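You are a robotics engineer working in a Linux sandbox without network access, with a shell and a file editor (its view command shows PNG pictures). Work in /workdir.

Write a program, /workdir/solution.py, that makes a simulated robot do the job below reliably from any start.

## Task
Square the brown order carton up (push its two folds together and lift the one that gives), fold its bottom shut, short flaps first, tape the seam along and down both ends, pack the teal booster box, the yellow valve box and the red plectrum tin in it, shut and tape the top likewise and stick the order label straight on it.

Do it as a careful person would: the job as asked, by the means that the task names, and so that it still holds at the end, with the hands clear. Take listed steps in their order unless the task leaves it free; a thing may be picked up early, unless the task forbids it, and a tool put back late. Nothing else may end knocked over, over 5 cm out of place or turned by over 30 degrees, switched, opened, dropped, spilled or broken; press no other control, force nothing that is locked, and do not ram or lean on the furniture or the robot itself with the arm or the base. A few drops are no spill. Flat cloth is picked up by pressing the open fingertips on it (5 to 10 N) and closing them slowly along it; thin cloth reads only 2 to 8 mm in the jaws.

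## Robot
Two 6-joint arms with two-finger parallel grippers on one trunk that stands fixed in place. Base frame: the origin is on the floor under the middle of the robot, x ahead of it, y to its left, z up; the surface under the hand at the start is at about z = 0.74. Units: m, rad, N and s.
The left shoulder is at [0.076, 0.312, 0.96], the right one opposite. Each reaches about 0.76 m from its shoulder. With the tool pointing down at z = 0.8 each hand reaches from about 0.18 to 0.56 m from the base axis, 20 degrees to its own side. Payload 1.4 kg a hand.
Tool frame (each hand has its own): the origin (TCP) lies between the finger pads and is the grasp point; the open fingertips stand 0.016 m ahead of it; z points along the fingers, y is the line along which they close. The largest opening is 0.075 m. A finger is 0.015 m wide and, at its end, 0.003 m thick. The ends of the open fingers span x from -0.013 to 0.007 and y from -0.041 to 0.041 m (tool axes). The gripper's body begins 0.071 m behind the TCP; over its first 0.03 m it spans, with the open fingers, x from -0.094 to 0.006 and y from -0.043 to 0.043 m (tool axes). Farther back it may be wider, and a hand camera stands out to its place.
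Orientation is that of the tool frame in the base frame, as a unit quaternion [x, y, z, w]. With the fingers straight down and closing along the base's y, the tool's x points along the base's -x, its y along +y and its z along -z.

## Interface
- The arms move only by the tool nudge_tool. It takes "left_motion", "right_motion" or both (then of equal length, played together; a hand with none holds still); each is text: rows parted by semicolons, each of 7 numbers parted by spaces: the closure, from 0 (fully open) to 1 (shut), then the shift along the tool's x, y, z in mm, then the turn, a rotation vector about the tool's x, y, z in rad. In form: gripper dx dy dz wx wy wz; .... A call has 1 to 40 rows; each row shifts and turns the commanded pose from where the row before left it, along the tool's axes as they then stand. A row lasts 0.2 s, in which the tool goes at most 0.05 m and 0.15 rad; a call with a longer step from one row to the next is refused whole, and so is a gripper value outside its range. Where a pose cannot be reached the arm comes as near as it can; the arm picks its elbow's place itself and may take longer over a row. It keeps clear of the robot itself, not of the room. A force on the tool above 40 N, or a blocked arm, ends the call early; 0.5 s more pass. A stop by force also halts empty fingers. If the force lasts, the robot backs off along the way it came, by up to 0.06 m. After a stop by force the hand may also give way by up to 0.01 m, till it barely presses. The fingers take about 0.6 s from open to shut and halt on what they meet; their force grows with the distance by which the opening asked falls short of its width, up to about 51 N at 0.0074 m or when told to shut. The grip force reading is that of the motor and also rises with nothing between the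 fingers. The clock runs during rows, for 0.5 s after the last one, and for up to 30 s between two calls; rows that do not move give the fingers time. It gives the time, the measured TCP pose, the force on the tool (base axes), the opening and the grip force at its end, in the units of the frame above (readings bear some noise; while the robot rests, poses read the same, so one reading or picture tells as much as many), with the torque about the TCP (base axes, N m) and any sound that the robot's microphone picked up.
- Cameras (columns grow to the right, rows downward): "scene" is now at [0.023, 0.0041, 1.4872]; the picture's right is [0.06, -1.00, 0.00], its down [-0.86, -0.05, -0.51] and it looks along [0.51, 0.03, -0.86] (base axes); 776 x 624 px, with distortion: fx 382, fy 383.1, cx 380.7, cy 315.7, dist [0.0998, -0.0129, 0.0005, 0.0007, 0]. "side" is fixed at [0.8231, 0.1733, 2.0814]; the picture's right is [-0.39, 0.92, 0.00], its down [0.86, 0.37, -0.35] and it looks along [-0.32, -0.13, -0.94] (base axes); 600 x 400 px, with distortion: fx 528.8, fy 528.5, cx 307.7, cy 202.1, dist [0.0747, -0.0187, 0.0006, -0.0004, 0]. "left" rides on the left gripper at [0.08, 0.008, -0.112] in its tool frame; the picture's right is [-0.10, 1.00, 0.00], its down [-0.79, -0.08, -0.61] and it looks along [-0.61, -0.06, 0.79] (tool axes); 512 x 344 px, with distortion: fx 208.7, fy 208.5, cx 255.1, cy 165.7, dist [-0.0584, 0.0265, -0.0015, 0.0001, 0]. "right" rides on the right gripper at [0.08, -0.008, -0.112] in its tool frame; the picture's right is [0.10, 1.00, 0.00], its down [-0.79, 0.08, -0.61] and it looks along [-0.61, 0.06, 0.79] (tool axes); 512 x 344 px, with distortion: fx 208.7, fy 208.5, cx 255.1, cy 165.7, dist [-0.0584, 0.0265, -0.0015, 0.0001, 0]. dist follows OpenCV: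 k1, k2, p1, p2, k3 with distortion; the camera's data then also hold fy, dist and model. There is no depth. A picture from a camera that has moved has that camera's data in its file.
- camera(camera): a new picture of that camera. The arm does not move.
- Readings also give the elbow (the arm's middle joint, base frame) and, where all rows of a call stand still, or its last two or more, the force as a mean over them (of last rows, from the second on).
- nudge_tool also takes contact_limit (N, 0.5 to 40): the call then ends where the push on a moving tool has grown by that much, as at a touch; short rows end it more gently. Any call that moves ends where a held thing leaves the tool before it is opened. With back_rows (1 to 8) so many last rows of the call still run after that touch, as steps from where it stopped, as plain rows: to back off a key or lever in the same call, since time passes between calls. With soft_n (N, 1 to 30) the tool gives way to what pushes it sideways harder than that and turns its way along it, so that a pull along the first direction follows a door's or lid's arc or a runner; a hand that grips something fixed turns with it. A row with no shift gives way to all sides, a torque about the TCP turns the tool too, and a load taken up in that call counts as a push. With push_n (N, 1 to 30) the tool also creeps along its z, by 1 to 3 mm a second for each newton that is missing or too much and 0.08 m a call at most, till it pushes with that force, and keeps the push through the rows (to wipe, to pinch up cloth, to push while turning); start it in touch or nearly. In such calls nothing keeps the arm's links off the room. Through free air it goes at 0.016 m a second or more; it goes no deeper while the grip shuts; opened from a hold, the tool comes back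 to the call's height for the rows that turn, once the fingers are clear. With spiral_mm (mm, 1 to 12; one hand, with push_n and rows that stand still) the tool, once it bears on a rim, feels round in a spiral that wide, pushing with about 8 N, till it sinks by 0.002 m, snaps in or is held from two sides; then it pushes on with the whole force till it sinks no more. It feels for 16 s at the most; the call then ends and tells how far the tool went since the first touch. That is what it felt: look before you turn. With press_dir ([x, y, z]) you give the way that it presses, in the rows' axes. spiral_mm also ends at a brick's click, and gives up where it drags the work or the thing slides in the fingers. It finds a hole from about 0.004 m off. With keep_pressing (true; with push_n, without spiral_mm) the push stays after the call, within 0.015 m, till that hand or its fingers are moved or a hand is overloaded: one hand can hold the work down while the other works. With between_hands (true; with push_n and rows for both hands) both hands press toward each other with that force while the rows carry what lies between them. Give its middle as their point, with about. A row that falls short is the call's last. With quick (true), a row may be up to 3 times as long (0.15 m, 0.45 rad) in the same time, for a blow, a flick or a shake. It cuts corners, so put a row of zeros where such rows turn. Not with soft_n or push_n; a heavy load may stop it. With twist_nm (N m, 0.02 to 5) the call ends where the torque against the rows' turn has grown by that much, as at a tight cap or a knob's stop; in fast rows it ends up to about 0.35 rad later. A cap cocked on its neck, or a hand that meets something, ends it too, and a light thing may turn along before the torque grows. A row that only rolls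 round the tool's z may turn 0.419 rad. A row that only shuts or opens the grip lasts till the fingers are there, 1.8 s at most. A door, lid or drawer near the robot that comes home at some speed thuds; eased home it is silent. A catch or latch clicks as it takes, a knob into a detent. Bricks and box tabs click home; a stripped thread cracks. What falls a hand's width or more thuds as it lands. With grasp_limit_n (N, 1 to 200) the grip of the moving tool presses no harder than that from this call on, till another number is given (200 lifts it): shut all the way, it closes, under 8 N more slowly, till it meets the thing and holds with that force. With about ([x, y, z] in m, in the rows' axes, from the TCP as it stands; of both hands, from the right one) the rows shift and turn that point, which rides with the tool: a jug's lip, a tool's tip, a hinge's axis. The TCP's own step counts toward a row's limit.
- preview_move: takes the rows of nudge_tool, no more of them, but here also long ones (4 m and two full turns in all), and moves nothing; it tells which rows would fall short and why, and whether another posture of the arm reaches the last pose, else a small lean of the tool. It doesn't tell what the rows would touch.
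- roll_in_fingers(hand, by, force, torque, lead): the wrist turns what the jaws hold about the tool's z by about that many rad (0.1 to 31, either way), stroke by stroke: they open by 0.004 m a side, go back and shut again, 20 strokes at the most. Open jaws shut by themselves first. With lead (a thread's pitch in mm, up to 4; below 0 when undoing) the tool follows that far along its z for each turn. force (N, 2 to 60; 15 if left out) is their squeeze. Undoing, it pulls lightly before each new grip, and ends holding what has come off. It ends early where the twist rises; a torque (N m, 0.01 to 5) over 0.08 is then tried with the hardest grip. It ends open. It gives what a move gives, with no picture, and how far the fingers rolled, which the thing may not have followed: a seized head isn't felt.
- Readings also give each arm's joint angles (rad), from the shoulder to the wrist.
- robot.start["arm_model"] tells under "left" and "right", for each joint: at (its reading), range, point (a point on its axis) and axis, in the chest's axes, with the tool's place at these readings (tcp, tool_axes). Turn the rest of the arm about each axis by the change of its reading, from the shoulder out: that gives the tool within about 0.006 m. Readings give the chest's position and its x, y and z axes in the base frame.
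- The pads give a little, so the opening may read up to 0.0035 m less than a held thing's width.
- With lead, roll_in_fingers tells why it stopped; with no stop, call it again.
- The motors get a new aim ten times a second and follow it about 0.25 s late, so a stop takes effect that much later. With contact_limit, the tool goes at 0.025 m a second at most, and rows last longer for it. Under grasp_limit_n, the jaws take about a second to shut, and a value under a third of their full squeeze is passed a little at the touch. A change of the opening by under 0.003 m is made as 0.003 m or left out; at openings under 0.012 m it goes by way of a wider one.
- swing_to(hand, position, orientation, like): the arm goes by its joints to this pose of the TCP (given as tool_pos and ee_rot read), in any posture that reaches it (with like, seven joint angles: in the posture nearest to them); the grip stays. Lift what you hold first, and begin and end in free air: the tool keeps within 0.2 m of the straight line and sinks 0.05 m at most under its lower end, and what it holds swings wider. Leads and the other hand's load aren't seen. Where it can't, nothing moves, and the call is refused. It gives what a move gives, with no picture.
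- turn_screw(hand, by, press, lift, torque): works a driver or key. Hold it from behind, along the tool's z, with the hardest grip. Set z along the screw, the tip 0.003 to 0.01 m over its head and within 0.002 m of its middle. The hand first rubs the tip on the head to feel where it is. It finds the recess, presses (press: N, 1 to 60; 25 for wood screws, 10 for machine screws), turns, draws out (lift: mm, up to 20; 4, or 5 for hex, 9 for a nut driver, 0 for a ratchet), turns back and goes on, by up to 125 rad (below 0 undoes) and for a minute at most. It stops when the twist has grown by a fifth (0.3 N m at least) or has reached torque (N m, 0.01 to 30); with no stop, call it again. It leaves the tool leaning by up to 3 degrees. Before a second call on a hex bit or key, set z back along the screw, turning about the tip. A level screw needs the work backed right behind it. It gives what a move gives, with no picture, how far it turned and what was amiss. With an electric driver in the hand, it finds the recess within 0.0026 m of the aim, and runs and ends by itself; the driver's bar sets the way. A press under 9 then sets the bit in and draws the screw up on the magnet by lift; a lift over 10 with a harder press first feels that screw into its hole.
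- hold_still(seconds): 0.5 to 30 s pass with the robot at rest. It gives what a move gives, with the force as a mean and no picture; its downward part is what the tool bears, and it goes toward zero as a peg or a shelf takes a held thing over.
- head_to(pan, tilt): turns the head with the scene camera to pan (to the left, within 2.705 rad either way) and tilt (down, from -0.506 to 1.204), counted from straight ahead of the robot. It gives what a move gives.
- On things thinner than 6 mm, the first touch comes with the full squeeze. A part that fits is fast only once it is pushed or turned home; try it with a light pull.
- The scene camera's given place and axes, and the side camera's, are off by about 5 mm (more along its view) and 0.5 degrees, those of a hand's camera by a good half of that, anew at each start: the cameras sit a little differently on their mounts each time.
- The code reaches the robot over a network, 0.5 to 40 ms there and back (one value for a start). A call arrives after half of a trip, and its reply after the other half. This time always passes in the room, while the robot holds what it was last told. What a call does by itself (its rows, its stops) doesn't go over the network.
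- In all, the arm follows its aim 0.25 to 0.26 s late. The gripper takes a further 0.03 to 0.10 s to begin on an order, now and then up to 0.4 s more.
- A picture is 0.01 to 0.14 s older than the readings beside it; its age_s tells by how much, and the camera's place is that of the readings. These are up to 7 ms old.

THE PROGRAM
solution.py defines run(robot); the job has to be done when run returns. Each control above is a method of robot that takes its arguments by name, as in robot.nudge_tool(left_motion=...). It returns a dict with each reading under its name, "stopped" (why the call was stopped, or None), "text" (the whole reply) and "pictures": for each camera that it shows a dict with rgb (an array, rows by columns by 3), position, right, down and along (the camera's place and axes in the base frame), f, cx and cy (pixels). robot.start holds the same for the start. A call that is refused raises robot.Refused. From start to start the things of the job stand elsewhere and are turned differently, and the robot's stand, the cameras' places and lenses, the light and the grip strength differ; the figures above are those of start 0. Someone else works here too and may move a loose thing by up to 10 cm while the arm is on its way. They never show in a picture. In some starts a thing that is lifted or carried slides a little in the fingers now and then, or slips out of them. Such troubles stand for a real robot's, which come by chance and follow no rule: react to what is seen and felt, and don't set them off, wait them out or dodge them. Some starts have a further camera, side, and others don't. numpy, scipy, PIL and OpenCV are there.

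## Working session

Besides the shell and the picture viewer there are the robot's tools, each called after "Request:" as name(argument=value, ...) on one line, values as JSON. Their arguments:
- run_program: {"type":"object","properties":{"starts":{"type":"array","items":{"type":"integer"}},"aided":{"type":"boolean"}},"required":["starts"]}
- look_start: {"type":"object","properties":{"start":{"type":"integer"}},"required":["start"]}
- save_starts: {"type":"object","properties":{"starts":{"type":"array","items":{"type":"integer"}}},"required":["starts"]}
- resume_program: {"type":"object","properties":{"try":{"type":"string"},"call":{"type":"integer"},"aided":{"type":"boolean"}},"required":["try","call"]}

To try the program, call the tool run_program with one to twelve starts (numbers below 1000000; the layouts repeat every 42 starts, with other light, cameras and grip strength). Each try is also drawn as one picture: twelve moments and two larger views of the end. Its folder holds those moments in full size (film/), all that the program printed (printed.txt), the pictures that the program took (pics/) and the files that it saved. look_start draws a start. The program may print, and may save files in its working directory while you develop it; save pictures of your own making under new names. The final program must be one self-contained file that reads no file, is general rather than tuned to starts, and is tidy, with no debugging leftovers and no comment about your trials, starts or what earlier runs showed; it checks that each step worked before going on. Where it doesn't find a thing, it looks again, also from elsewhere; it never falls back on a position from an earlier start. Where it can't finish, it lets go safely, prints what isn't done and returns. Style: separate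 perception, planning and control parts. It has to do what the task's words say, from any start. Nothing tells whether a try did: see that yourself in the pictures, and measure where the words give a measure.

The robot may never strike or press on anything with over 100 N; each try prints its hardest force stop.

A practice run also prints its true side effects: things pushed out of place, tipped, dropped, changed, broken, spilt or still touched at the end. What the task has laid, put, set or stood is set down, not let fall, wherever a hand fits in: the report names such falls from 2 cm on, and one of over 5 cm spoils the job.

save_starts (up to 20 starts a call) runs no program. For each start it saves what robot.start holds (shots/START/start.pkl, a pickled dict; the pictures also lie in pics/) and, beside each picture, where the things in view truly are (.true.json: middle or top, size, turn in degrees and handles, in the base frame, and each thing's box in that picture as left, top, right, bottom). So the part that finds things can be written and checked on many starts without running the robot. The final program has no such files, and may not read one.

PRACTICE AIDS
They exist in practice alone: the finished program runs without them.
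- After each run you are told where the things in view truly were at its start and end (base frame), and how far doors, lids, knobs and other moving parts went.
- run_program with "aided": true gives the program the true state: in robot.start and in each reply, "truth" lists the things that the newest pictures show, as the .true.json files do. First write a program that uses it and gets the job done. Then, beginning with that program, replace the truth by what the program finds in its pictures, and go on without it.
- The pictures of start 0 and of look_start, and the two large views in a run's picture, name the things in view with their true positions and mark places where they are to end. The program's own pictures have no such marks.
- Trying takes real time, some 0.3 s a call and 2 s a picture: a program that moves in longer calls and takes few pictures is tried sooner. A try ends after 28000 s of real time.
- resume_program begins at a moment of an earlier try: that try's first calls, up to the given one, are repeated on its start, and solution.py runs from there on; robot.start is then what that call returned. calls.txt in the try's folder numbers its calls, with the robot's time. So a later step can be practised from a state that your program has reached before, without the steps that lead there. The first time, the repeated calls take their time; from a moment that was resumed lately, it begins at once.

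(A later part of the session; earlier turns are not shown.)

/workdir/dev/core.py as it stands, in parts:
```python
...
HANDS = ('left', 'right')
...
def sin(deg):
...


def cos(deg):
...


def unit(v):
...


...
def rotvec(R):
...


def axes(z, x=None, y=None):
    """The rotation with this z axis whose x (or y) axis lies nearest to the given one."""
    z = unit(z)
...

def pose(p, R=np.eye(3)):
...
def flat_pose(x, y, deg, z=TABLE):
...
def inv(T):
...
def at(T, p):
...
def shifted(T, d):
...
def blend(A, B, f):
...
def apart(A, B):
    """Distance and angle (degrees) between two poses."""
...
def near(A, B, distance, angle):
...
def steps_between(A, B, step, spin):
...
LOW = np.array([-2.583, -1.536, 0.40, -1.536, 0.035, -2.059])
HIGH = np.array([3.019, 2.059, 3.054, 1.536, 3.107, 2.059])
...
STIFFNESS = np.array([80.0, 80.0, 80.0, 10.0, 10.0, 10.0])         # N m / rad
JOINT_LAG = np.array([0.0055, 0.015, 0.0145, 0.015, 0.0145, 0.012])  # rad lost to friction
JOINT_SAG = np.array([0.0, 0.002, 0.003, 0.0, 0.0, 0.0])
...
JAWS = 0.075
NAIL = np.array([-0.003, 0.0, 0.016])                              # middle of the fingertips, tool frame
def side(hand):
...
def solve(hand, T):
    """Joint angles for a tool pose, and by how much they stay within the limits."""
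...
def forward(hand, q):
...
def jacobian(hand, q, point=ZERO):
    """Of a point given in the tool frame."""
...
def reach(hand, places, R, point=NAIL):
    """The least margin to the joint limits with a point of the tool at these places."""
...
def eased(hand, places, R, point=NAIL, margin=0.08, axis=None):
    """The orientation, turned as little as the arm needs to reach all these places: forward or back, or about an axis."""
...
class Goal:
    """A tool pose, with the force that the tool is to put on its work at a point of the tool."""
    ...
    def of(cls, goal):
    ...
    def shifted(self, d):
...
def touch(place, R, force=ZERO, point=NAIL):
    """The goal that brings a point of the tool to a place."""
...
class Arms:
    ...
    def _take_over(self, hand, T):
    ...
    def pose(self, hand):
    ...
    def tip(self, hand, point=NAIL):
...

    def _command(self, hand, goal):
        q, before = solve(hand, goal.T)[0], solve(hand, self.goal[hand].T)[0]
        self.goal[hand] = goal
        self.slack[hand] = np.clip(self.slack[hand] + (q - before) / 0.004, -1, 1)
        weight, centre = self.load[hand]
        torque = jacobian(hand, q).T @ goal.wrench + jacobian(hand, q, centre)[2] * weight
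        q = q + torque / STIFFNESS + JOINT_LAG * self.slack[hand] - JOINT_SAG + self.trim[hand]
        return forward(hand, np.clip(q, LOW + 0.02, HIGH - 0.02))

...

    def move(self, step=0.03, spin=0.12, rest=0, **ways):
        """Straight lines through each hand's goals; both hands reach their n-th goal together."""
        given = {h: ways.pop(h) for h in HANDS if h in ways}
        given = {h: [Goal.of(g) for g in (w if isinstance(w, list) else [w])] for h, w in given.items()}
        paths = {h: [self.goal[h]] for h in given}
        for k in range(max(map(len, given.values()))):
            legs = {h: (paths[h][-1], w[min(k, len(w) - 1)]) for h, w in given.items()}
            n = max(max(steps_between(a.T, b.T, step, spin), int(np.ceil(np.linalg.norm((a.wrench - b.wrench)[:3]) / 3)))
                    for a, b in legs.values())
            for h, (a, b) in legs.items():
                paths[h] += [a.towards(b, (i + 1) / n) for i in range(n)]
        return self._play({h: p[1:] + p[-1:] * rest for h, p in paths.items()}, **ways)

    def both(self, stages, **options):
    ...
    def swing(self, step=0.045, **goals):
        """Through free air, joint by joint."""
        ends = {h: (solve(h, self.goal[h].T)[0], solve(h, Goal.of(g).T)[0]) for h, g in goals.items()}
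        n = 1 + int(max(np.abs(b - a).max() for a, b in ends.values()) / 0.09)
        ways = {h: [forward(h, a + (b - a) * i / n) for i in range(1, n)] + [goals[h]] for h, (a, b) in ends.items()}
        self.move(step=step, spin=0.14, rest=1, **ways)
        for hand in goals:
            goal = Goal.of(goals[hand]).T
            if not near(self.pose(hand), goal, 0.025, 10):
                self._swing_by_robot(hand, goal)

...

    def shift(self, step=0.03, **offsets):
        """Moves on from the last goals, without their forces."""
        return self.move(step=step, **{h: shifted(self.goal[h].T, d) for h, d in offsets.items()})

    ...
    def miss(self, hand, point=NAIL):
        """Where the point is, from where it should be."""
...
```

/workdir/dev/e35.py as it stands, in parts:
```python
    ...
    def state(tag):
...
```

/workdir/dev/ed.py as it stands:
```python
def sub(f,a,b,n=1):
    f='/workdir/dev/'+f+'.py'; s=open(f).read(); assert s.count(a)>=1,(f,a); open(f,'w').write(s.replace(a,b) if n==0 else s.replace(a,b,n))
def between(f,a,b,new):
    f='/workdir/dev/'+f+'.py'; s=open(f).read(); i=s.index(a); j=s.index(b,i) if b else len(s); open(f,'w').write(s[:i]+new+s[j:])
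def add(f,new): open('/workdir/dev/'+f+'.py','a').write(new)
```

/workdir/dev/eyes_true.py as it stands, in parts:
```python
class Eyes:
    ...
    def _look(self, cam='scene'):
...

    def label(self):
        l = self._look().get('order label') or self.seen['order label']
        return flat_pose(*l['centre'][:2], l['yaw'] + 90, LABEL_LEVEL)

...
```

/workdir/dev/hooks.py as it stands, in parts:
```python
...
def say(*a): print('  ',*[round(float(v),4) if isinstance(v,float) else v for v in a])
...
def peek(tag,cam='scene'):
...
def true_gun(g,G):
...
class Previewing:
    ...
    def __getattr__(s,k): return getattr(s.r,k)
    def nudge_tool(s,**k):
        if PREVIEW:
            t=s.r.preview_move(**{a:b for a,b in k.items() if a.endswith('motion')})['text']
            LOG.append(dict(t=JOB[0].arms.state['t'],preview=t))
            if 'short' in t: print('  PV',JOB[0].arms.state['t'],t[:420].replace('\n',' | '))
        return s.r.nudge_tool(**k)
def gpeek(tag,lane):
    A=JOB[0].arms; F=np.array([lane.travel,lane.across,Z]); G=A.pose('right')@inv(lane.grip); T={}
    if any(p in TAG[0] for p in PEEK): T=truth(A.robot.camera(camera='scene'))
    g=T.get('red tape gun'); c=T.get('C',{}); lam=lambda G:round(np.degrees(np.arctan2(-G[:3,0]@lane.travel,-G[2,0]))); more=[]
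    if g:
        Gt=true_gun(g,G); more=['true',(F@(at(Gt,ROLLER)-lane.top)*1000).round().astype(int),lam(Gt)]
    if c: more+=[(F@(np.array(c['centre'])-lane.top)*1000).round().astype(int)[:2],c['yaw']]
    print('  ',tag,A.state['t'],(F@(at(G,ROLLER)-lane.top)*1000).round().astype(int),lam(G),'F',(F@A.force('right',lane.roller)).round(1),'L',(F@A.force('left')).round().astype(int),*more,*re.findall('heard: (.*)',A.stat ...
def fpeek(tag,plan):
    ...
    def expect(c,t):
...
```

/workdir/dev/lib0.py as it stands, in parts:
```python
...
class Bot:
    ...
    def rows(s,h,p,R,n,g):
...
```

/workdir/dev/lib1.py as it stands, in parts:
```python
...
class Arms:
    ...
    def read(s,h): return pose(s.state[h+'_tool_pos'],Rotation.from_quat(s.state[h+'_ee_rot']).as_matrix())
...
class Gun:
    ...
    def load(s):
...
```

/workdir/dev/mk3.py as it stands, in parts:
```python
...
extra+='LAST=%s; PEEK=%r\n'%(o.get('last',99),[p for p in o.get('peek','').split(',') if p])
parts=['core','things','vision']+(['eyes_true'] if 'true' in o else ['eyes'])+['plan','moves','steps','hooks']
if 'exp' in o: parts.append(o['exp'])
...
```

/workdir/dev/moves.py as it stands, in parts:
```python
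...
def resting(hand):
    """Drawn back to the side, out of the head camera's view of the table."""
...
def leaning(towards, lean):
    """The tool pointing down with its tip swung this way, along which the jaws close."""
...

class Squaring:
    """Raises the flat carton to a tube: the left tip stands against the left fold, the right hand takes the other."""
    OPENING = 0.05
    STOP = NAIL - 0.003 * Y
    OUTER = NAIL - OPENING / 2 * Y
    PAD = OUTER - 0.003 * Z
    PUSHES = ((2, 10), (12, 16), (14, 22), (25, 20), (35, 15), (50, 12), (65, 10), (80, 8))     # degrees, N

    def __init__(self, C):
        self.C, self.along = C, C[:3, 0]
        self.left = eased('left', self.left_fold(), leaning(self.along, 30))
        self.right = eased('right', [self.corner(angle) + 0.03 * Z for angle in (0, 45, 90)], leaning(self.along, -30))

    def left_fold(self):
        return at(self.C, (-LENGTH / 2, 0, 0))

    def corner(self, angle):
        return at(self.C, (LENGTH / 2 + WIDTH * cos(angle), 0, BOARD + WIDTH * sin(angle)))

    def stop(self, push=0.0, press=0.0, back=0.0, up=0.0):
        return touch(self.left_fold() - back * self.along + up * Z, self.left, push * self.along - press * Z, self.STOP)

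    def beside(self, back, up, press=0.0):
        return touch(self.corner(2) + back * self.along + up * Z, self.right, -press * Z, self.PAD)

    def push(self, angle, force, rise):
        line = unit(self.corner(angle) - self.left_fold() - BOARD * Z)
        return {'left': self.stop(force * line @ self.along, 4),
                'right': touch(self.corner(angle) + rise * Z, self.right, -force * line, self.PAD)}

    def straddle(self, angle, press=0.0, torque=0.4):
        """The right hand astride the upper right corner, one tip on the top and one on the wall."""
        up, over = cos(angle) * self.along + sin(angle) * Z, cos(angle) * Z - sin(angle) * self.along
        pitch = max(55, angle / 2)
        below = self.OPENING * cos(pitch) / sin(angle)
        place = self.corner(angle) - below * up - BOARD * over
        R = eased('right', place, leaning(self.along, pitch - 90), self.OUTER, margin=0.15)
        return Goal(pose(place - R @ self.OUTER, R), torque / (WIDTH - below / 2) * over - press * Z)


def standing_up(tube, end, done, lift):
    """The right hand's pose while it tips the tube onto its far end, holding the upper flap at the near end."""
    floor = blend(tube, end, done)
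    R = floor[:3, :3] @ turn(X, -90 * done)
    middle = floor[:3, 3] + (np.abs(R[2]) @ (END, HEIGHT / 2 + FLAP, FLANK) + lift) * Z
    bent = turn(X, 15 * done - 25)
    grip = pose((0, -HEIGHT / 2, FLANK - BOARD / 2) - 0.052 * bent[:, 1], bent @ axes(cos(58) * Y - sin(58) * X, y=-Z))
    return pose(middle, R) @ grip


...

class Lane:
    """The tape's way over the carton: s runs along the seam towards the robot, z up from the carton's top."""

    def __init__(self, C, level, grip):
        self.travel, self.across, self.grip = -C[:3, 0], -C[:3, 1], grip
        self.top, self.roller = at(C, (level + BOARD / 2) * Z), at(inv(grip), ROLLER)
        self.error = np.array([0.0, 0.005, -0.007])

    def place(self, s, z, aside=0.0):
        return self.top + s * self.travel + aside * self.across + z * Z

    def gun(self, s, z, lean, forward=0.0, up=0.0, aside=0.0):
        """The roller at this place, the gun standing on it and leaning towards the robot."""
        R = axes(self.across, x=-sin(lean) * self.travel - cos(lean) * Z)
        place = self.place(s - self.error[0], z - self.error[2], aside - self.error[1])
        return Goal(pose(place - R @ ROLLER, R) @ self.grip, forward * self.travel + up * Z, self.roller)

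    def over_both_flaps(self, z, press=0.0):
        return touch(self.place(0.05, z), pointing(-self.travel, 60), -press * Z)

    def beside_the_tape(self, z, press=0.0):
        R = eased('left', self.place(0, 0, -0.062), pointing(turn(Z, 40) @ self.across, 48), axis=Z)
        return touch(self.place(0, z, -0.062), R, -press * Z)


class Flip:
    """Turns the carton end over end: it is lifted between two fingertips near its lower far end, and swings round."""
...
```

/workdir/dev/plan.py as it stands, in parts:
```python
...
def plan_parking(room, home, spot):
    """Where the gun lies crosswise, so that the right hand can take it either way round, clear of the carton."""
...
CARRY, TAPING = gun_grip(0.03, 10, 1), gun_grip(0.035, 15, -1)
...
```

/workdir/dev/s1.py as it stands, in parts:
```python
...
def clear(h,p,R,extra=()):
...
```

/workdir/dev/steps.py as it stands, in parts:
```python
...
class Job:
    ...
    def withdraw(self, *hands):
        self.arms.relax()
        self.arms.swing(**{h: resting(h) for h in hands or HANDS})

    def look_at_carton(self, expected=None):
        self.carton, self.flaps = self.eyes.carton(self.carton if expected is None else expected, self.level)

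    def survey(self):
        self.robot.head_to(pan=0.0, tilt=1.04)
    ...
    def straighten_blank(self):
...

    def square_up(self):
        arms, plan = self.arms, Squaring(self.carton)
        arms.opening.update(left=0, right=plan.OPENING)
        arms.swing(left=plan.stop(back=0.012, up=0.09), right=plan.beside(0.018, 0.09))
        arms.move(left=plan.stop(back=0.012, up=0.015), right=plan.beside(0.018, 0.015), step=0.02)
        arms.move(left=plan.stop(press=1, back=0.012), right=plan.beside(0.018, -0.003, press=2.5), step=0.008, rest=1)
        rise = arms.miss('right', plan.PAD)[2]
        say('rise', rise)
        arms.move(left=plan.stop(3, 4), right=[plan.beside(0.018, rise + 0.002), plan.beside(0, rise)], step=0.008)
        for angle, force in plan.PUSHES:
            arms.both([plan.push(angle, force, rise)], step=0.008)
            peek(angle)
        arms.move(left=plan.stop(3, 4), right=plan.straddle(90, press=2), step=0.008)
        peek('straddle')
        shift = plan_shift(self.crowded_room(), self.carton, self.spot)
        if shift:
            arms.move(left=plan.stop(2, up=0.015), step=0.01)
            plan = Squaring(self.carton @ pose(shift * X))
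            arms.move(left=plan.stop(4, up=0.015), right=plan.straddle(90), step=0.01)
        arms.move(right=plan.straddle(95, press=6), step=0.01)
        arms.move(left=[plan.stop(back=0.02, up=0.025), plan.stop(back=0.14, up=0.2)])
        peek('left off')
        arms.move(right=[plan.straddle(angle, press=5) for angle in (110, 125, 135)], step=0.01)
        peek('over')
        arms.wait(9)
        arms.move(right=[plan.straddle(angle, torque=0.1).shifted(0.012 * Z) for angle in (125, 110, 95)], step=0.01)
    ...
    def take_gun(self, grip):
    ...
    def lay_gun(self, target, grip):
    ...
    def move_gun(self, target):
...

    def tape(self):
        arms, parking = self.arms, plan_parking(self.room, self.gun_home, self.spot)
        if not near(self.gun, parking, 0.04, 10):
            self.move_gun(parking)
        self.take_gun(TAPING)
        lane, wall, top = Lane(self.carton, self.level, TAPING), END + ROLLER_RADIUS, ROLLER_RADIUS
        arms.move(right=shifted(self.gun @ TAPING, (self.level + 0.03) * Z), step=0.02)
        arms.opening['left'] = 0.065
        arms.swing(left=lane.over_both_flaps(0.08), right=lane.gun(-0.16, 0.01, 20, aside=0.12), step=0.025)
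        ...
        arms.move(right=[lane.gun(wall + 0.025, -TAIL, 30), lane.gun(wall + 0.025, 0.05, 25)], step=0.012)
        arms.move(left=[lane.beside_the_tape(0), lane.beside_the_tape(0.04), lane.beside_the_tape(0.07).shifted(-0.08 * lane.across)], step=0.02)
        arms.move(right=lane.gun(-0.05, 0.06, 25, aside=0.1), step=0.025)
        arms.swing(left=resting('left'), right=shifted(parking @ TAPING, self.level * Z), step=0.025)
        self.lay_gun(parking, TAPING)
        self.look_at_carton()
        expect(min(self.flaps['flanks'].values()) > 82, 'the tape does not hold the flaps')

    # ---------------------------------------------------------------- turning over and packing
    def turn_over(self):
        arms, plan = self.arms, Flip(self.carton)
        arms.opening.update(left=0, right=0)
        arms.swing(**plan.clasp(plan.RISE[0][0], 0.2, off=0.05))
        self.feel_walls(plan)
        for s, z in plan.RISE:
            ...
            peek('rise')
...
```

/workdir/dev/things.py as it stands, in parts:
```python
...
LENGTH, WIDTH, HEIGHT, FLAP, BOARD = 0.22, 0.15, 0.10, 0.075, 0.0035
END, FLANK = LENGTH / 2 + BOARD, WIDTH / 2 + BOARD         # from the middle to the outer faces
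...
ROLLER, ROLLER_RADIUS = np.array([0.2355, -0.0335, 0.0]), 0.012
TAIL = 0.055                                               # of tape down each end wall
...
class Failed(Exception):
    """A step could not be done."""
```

View /workdir/tmp/b.png

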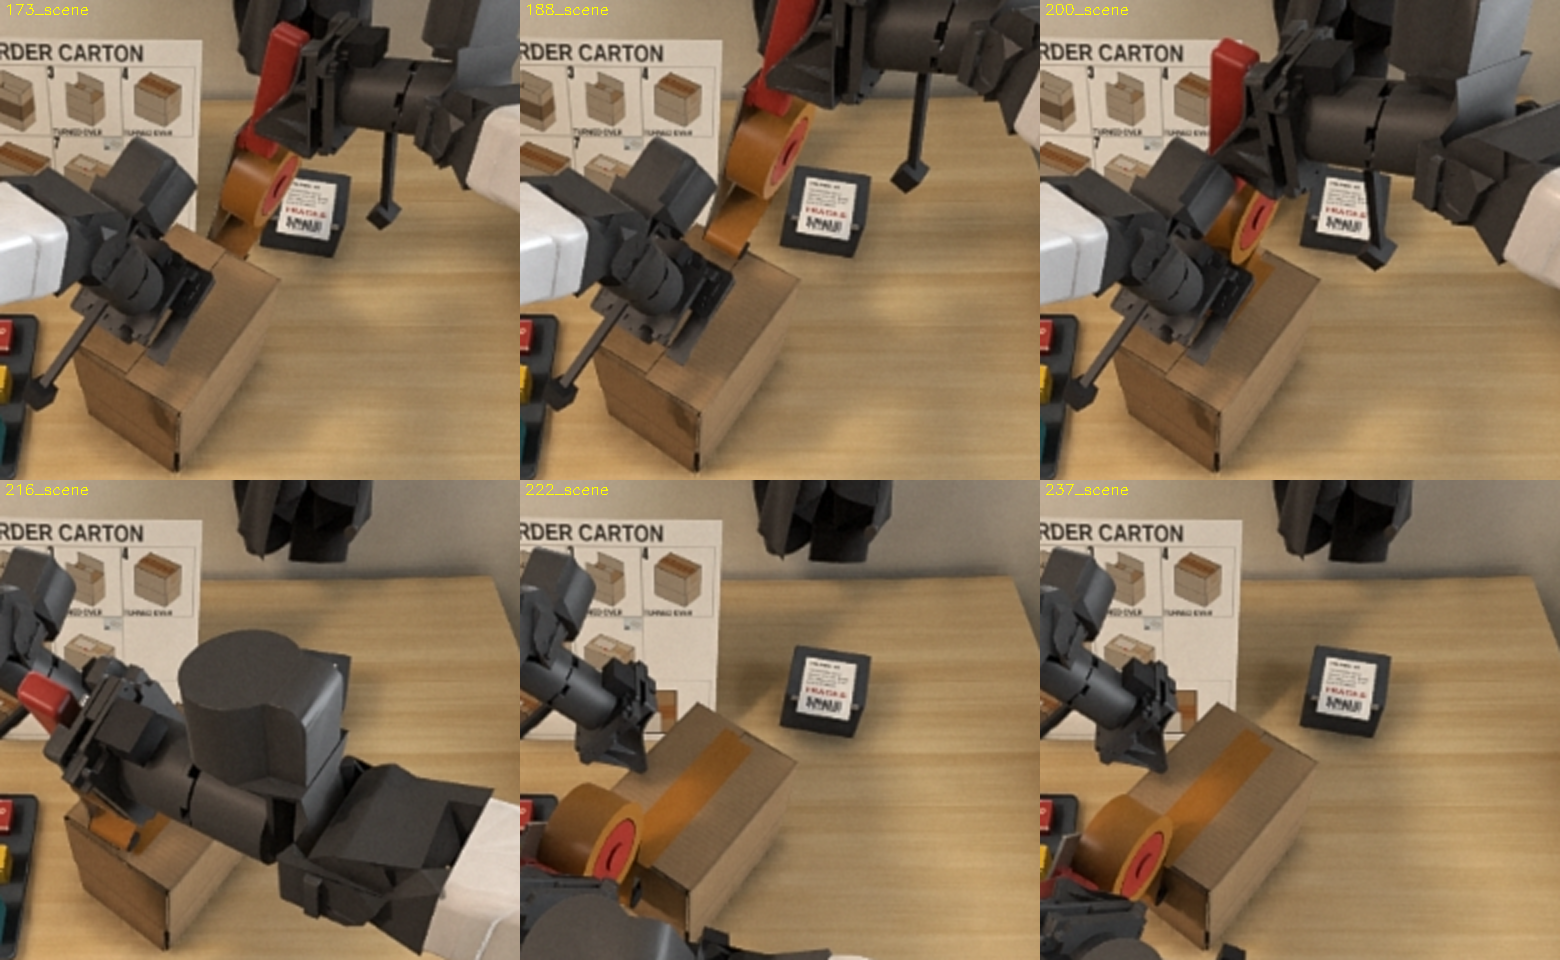

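View /workdir/tmp/a.png

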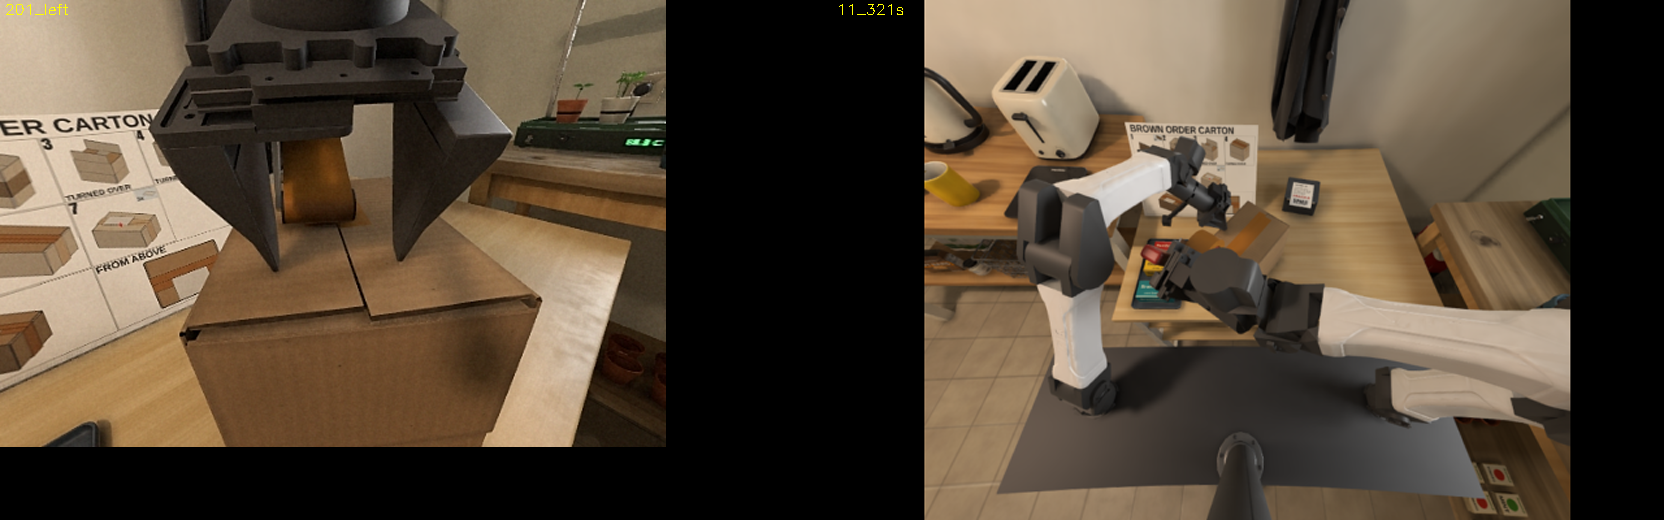

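```bash
cd /workdir
python3 - <<'E'
import pickle
L=pickle.load(open('runs/069_start33/log.pkl','rb'))
print(set(l['preview'][:300] for l in L if 'preview' in l))
print([l['state']['text'] for l in L if 'aim' in l][5])
E
```

```text
{'left hand would fall short: row 5, 6 (row 5: the arm would meet the other arm; short by 0.012 m and 0.035 rad; no clear posture reaches the last pose from here; it does with the tool turned by [-0.192, 0.122, -0.14] rad about the base axes)', 'every row is in reach', 'right hand would fall short: row 9, 10, 11, 12, 13, 14 (row 9: the arm would meet the other arm; short by 0.008 m and 0.0 rad; another posture of the arm reaches the last pose)'}
t: 248.2
left_tool_pos: [0.2264, 0.4412, 1.0203]
left_ee_rot: [-0.335, 0.926, 0.063, 0.161]
left_wrist_force: [2.4, 1.9, 1.7]
left_moment: [-0.02, -0.12, 0.02]
left_width: 0.0
left_grasp_force: 41.5
left_joint angles: [-0.698, -0.344, 0.0, 1.944, 1.194, 1.578, -0.005]
left_elbow: [0.0071, 0.2559, 1.209]
right_tool_pos: [0.4831, -0.4523, 0.7741]
right_ee_rot: [-0.382, 0.92, 0.027, 0.085]
right_wrist_force: [0.6, 0.6, 0.0]
right_moment: [-0.39, 0.33, -0.1]
right_width: 0.0218
right_grasp_force: 59.7
right_joint angles: [-0.316, 0.864, 0.0, 1.41, 0.773, 1.419, -1.096]
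right_elbow: [0.2701, -0.368, 1.132]
right joints allow a turn about the tool's z of: [3.316, -0.873]
chest position: [0.0001, 0.0, 0.9601]
chest axes: [[1.0, 0.0, -0.0001], [0.0, 1.0, 0.0001], [0.0001, -0.0001, 1.0]]
head pan, tilt: [0.002, 1.04]
```

```bash
cd /workdir; python3 - <<'E'
exec(open('dev/ed.py').read())
between('core',"    def _command(self, hand, goal):","    def move(self",'''    def _lead(self, hand, q, wrench):
        """The command that holds the joints at these angles."""
        weight, centre = self.load[hand]
        torque = jacobian(hand, q).T @ wrench + jacobian(hand, q, centre)[2] * weight
        q = q + torque / STIFFNESS + JOINT_LAG * self.slack[hand] - JOINT_SAG + self.trim[hand]
        return forward(hand, np.clip(q, LOW + 0.02, HIGH - 0.02))

    def _command(self, hand, goal):
        q, before = solve(hand, goal.T)[0], solve(hand, self.goal[hand].T)[0]
        self.goal[hand] = goal
        self.slack[hand] = np.clip(self.slack[hand] + (q - before) / 0.004, -1, 1)
        return self._lead(hand, q, goal.wrench)

    def _rows(self, ways):
        def row(hand, D):
            return ' '.join('%.5f' % v for v in (1 - self.opening[hand] / JAWS, *D[:3, 3] * 1000, *rotvec(D[:3, :3])))

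        return {h + '_motion': ';'.join(row(h, inv(A) @ B) for A, B in zip(way, way[1:41])) for h, way in ways.items()}

    def _halt_where_short(self, ways):
        """The robot would silently change a command that it cannot follow, so a hand stops just before such a row."""
        halted = set()
        for _ in ways:
            found = re.findall(r'(left|right) hand would fall short: row (\\d+)', self.robot.preview_move(**self._rows(ways))['text'])
            short = [(int(row), hand) for hand, row in found if hand in ways and hand not in halted]
            if not short:
                break
            row, hand = min(short)
            ways[hand][row:] = [ways[hand][row - 1]] * len(ways[hand][row:])
            halted.add(hand)
        return bool(halted)

    def _play(self, paths, **options):
        """Sends goals, one a row. False if something kept the hands from going all the way."""
        ways, halted = {h: [self.aim[h]] for h in paths}, False
        for goals in zip(*paths.values()):
            aims = {h: self._command(h, g) for h, g in zip(paths, goals)}
            n = max(steps_between(way[-1], aims[h], 0.048, 0.145) for h, way in ways.items())
            for h, way in ways.items():
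                way += [blend(way[-1], aims[h], (i + 1) / n) for i in range(n)]
        while any(len(way) > 1 for way in ways.values()):
            halted |= self._halt_where_short(ways)
            self.state = self.robot.nudge_tool(**self._rows(ways), **options)
            self.sounds += re.findall(r'rip|snap|thud', ''.join(re.findall(r'heard:.*', self.state['text'])))
            if self.state['stopped']:
                for h in HANDS:
                    self._take_over(h, self.pose(h))
                return False
            ways = {h: way[min(40, len(way) - 1):] for h, way in ways.items()}
            self.aim.update({h: way[0] for h, way in ways.items()})
        return not halted

''')
between('core',"        self.move(step=step, spin=0.14, rest=1, **ways)","    def shift(",'''        if self.move(step=step, spin=0.14, rest=1, **ways):
            return True
        for hand, goal in goals.items():
            if not near(self.pose(hand), Goal.of(goal).T, 0.025, 10):
                self._swing_by_robot(hand, Goal.of(goal).T)
        return all(near(self.pose(h), Goal.of(g).T, 0.025, 10) for h, g in goals.items())

    def _swing_by_robot(self, hand, T):
        """Lets the robot find the way where it would not follow the rows."""
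        try:
            self.state = self.robot.swing_to(hand=hand, position=list(T[:3, 3]),
                                             orientation=list(Rotation.from_matrix(T[:3, :3]).as_quat()))
        except self.robot.Refused:
            return
        self._take_over(hand, self.pose(hand))
        if not self.state['stopped']:
            self.find_aim(hand)
            self.move(rest=1, **{hand: T})

    def find_aim(self, hand):
        """In free air the command can be told from where the joints stand."""
        self.aim[hand] = self._lead(hand, solve(hand, self.pose(hand))[0], np.zeros(6))

''')
between('hooks',"    def nudge_tool(s,**k):","def gpeek","""    def preview_move(s,**k):
        r=s.r.preview_move(**k); t=r['text']
        if 'short' in t: print('  PV',JOB[0].arms.state['t'],re.sub(r'row (\\d+)(, \\d+)*',r'row \\1',t)[:130].replace('\\n',' | '))
        return r
""")
between('moves',"class Squaring:","def standing_up",'''class Squaring:
    """Raises the flat carton to a tube: the left tip stands against the left fold, the right hand takes the other.
    The carton only gives if the line of the push runs close by both folds, which depends on how the fingers lean."""
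    WAYS = ((27, 12, 22), (23, 9, 27), (33, 15, 29))                # left and right lean, N
    RAISE = ((50, 12), (65, 10), (80, 8))                           # degrees, N
    STOP = NAIL - 0.003 * Y

    def __init__(self, C, way):
        self.C, self.along, self.way = C, C[:3, 0], way
        self.left = eased('left', self.left_fold(), leaning(self.along, way[0]))
        self.start = ((2, 8), (12, 15), (12, way[2]))
        self.give = ((25, way[2] - 2), (35, way[2] - 6))

    @staticmethod
    def opening(angle):
        return float(np.interp(angle, (35, 80), (JAWS, 0.05)))

    def pad(self, angle):
        return NAIL - self.opening(angle) / 2 * Y - 0.004 * Z

    def right(self, angle):
        lean = np.interp(angle, (2, 12, 35, 65), (20, self.way[1], 16, 30))
        return eased('right', [self.corner(a) + 0.03 * Z for a in (0, angle)], leaning(self.along, -lean))

    def left_fold(self):
        return at(self.C, (-LENGTH / 2, 0, 0))

    def corner(self, angle):
        return at(self.C, (LENGTH / 2 + WIDTH * cos(angle), 0, BOARD + WIDTH * sin(angle)))

    def stop(self, push=0.0, press=0.0, back=0.0, up=0.0):
        return touch(self.left_fold() - back * self.along + up * Z, self.left, push * self.along - press * Z, self.STOP)

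    def beside(self, back, up, press=0.0):
        return touch(self.corner(2) + back * self.along + up * Z, self.right(2), -press * Z, self.pad(2))

    def push(self, angle, force, rise):
        line = unit(self.corner(angle) - self.left_fold() - BOARD * Z)
        return {'left': self.stop(force * line @ self.along, 4),
                'right': touch(self.corner(angle) + rise * Z, self.right(angle), -force * line, self.pad(angle))}

    def straddle(self, angle, press=0.0, torque=0.4):
        """The right hand astride the upper right corner, one tip on the top and one on the wall."""
        up, over = cos(angle) * self.along + sin(angle) * Z, cos(angle) * Z - sin(angle) * self.along
        pitch, outer = max(55, angle / 2), NAIL - self.opening(angle) / 2 * Y
        below = self.opening(angle) * cos(pitch) / sin(angle)
        place = self.corner(angle) - below * up - BOARD * over
        R = eased('right', place, leaning(self.along, pitch - 90), outer, margin=0.15)
        return Goal(pose(place - R @ outer, R), torque / (WIDTH - below / 2) * over - press * Z)


''')
between('steps',"    def square_up(self):","        arms.move(left=plan.stop(3, 4), right=plan.straddle(90",'''    def raise_tube(self, plan):
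        """Pushes the folds together and lifts the right one. False if the carton only rose as a whole."""
        arms = self.arms

        def push(stages):
            for angle, force in stages:
                arms.opening['right'] = plan.opening(angle)
                arms.both([plan.push(angle, force, rise)], step=0.008, rest=1)
                peek(angle)
            return np.linalg.norm(arms.tip('right', plan.pad(angle)) - arms.tip('left', plan.STOP))

        arms.opening.update(left=0, right=plan.opening(0))
        arms.swing(left=plan.stop(back=0.012, up=0.09), right=plan.beside(0.018, 0.09))
        arms.move(left=plan.stop(back=0.012, up=0.015), right=plan.beside(0.018, 0.015), step=0.02)
        arms.move(left=plan.stop(press=1, back=0.012), right=plan.beside(0.018, -0.003, press=2.5), step=0.008, rest=1)
        rise = arms.miss('right', plan.pad(0))[2]
        arms.move(left=plan.stop(3, 4), right=[plan.beside(0.018, rise + 0.002), plan.beside(0, rise)], step=0.008)
        span = push(plan.start)
        shrunk = span - push(plan.give) if span > 0.33 else 0.0
        say('rise', rise, 'span', span, 'shrunk', shrunk)
        if shrunk > 0.005:
            push(plan.RAISE)
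            return True
        push(plan.start[1::-1])
        arms.move(left=[plan.stop(2, 2), plan.stop(back=0.012, up=0.004), plan.stop(back=0.012, up=0.08)],
                  right=[plan.beside(0.004, rise), plan.beside(0.018, rise + 0.003), plan.beside(0.018, 0.08)], step=0.01)
        self.withdraw()
        return False

    def square_up(self):
        arms = self.arms
        for way in Squaring.WAYS:
            plan = Squaring(self.carton, way)
            if self.raise_tube(plan):
                break
            self.straighten_blank()
        else:
            raise Failed('the flat carton does not open')
''')
sub('steps',"plan = Squaring(self.carton @ pose(shift * X))","plan = Squaring(self.carton @ pose(shift * X), way)")
sub('steps',"""        self.arms.swing(**{h: resting(h) for h in hands or HANDS})
""","""        self.arms.swing(**{h: resting(h) for h in hands or HANDS})
        for hand in hands or HANDS:
            if not near(self.arms.pose(hand), resting(hand), 0.012, 4):
                say('lost aim', hand, apart(self.arms.pose(hand), resting(hand)))
                self.arms.find_aim(hand)
""")
between('moves',"class Lane:","    def over_both_flaps",'''class Lane:
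    """The tape's way over the carton: s runs along the seam towards the robot, z up from the carton's top."""
    WALL, TOP = END + ROLLER_RADIUS, ROLLER_RADIUS                   # of the roller's middle
    FLEX = 0.0011                                                    # m / N that the roller yields unread

    def __init__(self, C, level):
        self.travel, self.across = -C[:3, 0], -C[:3, 1]
        self.top, self.grip = at(C, (level + BOARD / 2) * Z), TAPING
        self.ahead = self.drift = 0.0

    def place(self, s, z, aside=0.0):
        return self.top + s * self.travel + aside * self.across + z * Z

    def gun(self, s, z, lean, forward=0.0, up=0.0, aside=0.0):
        """The roller at this place, the gun standing on it and leaning towards the robot."""
        R = axes(self.across, x=-sin(lean) * self.travel - cos(lean) * Z)
        place = self.place(s + self.ahead, z, aside - self.drift)
        return Goal(pose(place - R @ ROLLER, R) @ self.grip, forward * self.travel + up * Z, at(inv(self.grip), ROLLER))

    def roller(self, tool):
        """Its s, its z, and how far it is to the side."""
        place = at(tool @ inv(self.grip), ROLLER) - self.top
        return place @ self.travel - self.ahead, place[2], place @ self.across

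''')
between('steps',"    def tape(self):","    # ---------------------------------------------------------------- turning over",'''    def roll(self, lane, *stages):
        """Moves the roller on, steers it back towards the seam, and tells its s and z."""
        self.arms.move(right=[lane.gun(*stage) for stage in stages], step=0.008, spin=0.05, rest=1)
        s, z, aside = lane.roller(self.arms.pose('right'))
        lane.drift = np.clip(lane.drift + 0.5 * aside, -0.015, 0.015)
        gpeek('%.3f %.3f' % stages[-1][:2], lane)
        return s, z

    def tape_far_end(self, lane):
        """Up the wall and over the rim. The roller must not leave the card for long, so it feels its way over."""
        self.roll(lane, (-lane.WALL - 0.025, 0.0, 3), (-lane.WALL - 0.025, -TAIL, 3))
        s, _ = self.roll(lane, (-lane.WALL, -TAIL, 2, 2), (-lane.WALL, -TAIL, 2, 6))
        lane.ahead = s + lane.WALL - 6 * lane.FLEX
        say('ahead', lane.ahead)
        self.roll(lane, (-lane.WALL, -0.035, 2, 6, 1))
        self.roll(lane, (-lane.WALL, -0.014, 2, 5, 1))
        for z in np.arange(-0.006, 0.025, 0.004):
            s, _ = self.roll(lane, (-lane.WALL, z, 2, 1.6))
            if s > -lane.WALL + 0.01:
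                break
        self.roll(lane, (max(s, -END + 0.01), lane.TOP, 4, 0, -5))

    def tape_near_end(self, lane):
        """Over the rim, leaning so that the blade stays clear, and down the wall. Raising the gun then cuts the tape."""
        self.roll(lane, (0.01, lane.TOP, 24, 0, -6))
        self.roll(lane, (0.05, lane.TOP, 40, 0, -6))
        _, level = self.roll(lane, (0.085, lane.TOP, 53, 0, -6))
        for s in np.arange(END - 0.01, END + 0.03, 0.005):
            _, z = self.roll(lane, (s, lane.TOP, 55, 0, -3.5))
            if z < level - 0.009:
                break
        self.roll(lane, (lane.WALL, min(z, -0.004), 56, -4.5))
        self.roll(lane, (lane.WALL, -0.04, 56, -4.5, -1))
        self.roll(lane, (lane.WALL, -TAIL - 0.02, 56, -4.5, -1))
        whole = 'snap' not in self.arms.sounds
        self.arms.sounds.clear()
        for lean in (46, 38, 30, 22):
            self.roll(lane, (lane.WALL, -TAIL - 0.02, lean, -4))
            if 'snap' in self.arms.sounds:
                break
        self.arms.move(right=lane.gun(lane.WALL + 0.025, -TAIL, 32), step=0.012)
        return whole

    def tape(self):
        arms, parking = self.arms, plan_parking(self.room, self.gun_home, self.spot)
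        if not near(self.gun, parking, 0.04, 10):
            self.move_gun(parking)
        self.take_gun(TAPING)
        lane = Lane(self.carton, self.level)
        arms.move(right=shifted(self.gun @ TAPING, (self.level + 0.03) * Z), step=0.02)
        arms.opening['left'] = 0.065
        arms.swing(left=lane.over_both_flaps(0.08), right=lane.gun(-0.16, 0.03, 20, aside=0.12), step=0.025)
        arms.move(left=[lane.over_both_flaps(0.035, 4), lane.over_both_flaps(0.015, 10), lane.over_both_flaps(0, 16)], step=0.008)
        arms.move(right=lane.gun(-0.15, 0.04, 3), step=0.015, rest=2)
        lane.grip = inv(self.eyes.held_gun(arms.pose('right') @ inv(TAPING))) @ arms.pose('right')
        arms.sounds.clear()
        self.tape_far_end(lane)
        self.roll(lane, (-0.035, lane.TOP, 8, 0, -6))
        expect('rip' in arms.sounds, 'the tape did not take')
        arms.move(left=[lane.over_both_flaps(0, 8), lane.over_both_flaps(0.015), lane.over_both_flaps(0.025).shifted(-0.03 * lane.across)], step=0.01)
        arms.opening['left'] = 0
        arms.move(left=[lane.over_both_flaps(0.03).shifted(-0.11 * lane.across), lane.beside_the_tape(0.03)])
        arms.move(left=[lane.beside_the_tape(0.005), lane.beside_the_tape(0, 18)], step=0.01)
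        whole = self.tape_near_end(lane)
        arms.move(left=[lane.beside_the_tape(0), lane.beside_the_tape(0.04), lane.beside_the_tape(0.07).shifted(-0.08 * lane.across)], step=0.02)
        self.withdraw('left')
        arms.move(right=[lane.gun(lane.WALL + 0.025, 0.05, 25), lane.gun(-0.03, 0.06, 25, aside=0.13)], step=0.02)
        arms.swing(right=shifted(parking @ TAPING, self.level * Z), step=0.025)
        self.lay_gun(parking, TAPING)
        self.look_at_carton()
        expect(whole, 'the tape tore')
        expect(min(self.flaps['flanks'].values()) > 82, 'the tape does not hold the flaps')

''')
sub('hooks',"A.force('right',lane.roller)","A.force('right',at(inv(lane.grip),ROLLER))")
sub('hooks',"(F@(at(G,ROLLER)-lane.top)*1000).round().astype(int),lam(G)","(F@(at(G,ROLLER)-lane.top-lane.ahead*lane.travel)*1000).round().astype(int),lam(G)")
sub('eyes_true',"    def label(self):","""    def held_gun(self, expected):
        G = true_gun(self._look()['red tape gun'], expected); say('gun error', ((at(G, ROLLER) - at(expected, ROLLER)) * 1000).round(), apart(G, expected)[1])
        return G

    def label(self):""")
E
cat > tmp/p3.py <<'E'
exec(''.join(open('/workdir/dev/'+f+'.py').read() for f in ('core','things','plan','moves')))
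for yaw in (-38,-30,-20,-10,0):
  print('yaw',yaw)
  for x in (.37,.40,.43,.46):
    out=[]
    for y in (-.1,-.05,0,.05,.1):
        f=Flip(flat_pose(x,y,yaw)); s=''
        for h in HANDS:
            places=[f.place(h,a,z,off) for a,z in f.RISE+f.SINK for off in (0,.02)]
            s+='%2.0f/%5.2f '%(np.degrees(np.arccos(f.R[h][:,2]@f.inward[h])),reach(h,places,f.R[h]))
        out.append(s)
    print(x,'| '.join(out))
E
time python3 tmp/p3.py
```

```text
yaw -38
0.37 26/ 0.23 28/ 0.11 | 26/ 0.23 28/ 0.07 | 31/ 0.23 28/ 0.12 | 36/ 0.20 26/ 0.20 | 38/-0.03 22/ 0.22 
0.4 28/ 0.23 26/ 0.20 | 31/ 0.23 28/ 0.19 | 33/ 0.23 23/ 0.19 | 38/ 0.13 21/ 0.20 | 38/-0.14 20/ 0.21 
0.43 32/ 0.21 19/ 0.23 | 33/ 0.23 21/ 0.26 | 35/ 0.16 20/ 0.20 | 38/-0.03 20/ 0.22 | 38/-0.35 18/ 0.22 
0.46 31/ 0.13 15/ 0.20 | 31/ 0.07 17/ 0.22 | 33/-0.16 18/ 0.21 | 38/-0.28 18/ 0.22 | 38/-0.46 15/ 0.20 
yaw -30
0.37 19/ 0.23 19/ 0.19 | 21/ 0.23 26/ 0.20 | 23/ 0.20 26/ 0.20 | 30/ 0.23 22/ 0.20 | 36/ 0.23 20/ 0.20 
0.4 21/ 0.23 15/ 0.20 | 23/ 0.23 19/ 0.24 | 26/ 0.23 19/ 0.21 | 31/ 0.23 19/ 0.20 | 38/ 0.22 18/ 0.22 
0.43 24/ 0.20 12/ 0.23 | 26/ 0.23 15/ 0.21 | 28/ 0.23 17/ 0.26 | 32/ 0.22 17/ 0.22 | 38/ 0.13 16/ 0.21 
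0.46 27/ 0.22 11/ 0.22 | 27/ 0.18 13/ 0.24 | 31/ 0.23 15/ 0.22 | 33/ 0.23 15/ 0.22 | 38/ 0.01 15/ 0.21 
yaw -20
0.37 13/ 0.19 12/ 0.19 | 15/ 0.23 13/ 0.22 | 17/ 0.23 16/ 0.21 | 21/ 0.20 17/ 0.26 | 28/ 0.23 17/ 0.24 
0.4 15/ 0.20 12/ 0.22 | 16/ 0.23 12/ 0.22 | 19/ 0.23 13/ 0.23 | 23/ 0.23 15/ 0.22 | 28/ 0.23 15/ 0.20 
0.43 15/ 0.19  9/ 0.19 | 17/ 0.22  9/ 0.22 | 19/ 0.23 12/ 0.27 | 23/ 0.23 12/ 0.20 | 28/ 0.19 12/ 0.20 
0.46 17/ 0.21  9/ 0.20 | 21/ 0.24  9/ 0.26 | 23/ 0.23  9/ 0.22 | 26/ 0.23 11/ 0.22 | 31/ 0.23 11/ 0.22 
yaw -10
0.37  9/ 0.22 15/ 0.23 | 13/ 0.21 11/ 0.19 | 15/ 0.23  9/ 0.20 | 16/ 0.23 12/ 0.27 | 21/ 0.23 12/ 0.23 
0.4  9/ 0.20 15/ 0.23 | 13/ 0.20 11/ 0.21 | 15/ 0.23  9/ 0.24 | 16/ 0.20  9/ 0.23 | 21/ 0.23 11/ 0.26 
0.43 11/ 0.23 15/ 0.23 | 13/ 0.20 11/ 0.21 | 15/ 0.23  9/ 0.23 | 17/ 0.23  9/ 0.27 | 21/ 0.23  9/ 0.24 
0.46 11/ 0.21 15/ 0.21 | 13/ 0.20 11/ 0.22 | 16/ 0.23  9/ 0.23 | 17/ 0.23  9/ 0.33 | 21/ 0.20  9/ 0.34 
yaw 0
0.37  9/ 0.30 15/ 0.19 |  9/ 0.21 15/ 0.23 | 11/ 0.19 11/ 0.19 | 15/ 0.23  9/ 0.21 | 15/ 0.19  9/ 0.30 
0.4  9/ 0.30 16/ 0.23 |  9/ 0.20 15/ 0.23 | 12/ 0.20 12/ 0.20 | 15/ 0.23  9/ 0.20 | 16/ 0.23  9/ 0.30 
0.43  9/ 0.28 16/ 0.23 |  9/ 0.24 15/ 0.23 | 12/ 0.20 12/ 0.20 | 15/ 0.23  9/ 0.24 | 16/ 0.23  9/ 0.28 
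0.46  9/ 0.27 16/ 0.23 |  9/ 0.23 15/ 0.23 | 12/ 0.20 12/ 0.20 | 15/ 0.23  9/ 0.23 | 16/ 0.23  9/ 0.27 
real	0m40.452s
user	0m38.794s
sys	0m0.120s
```

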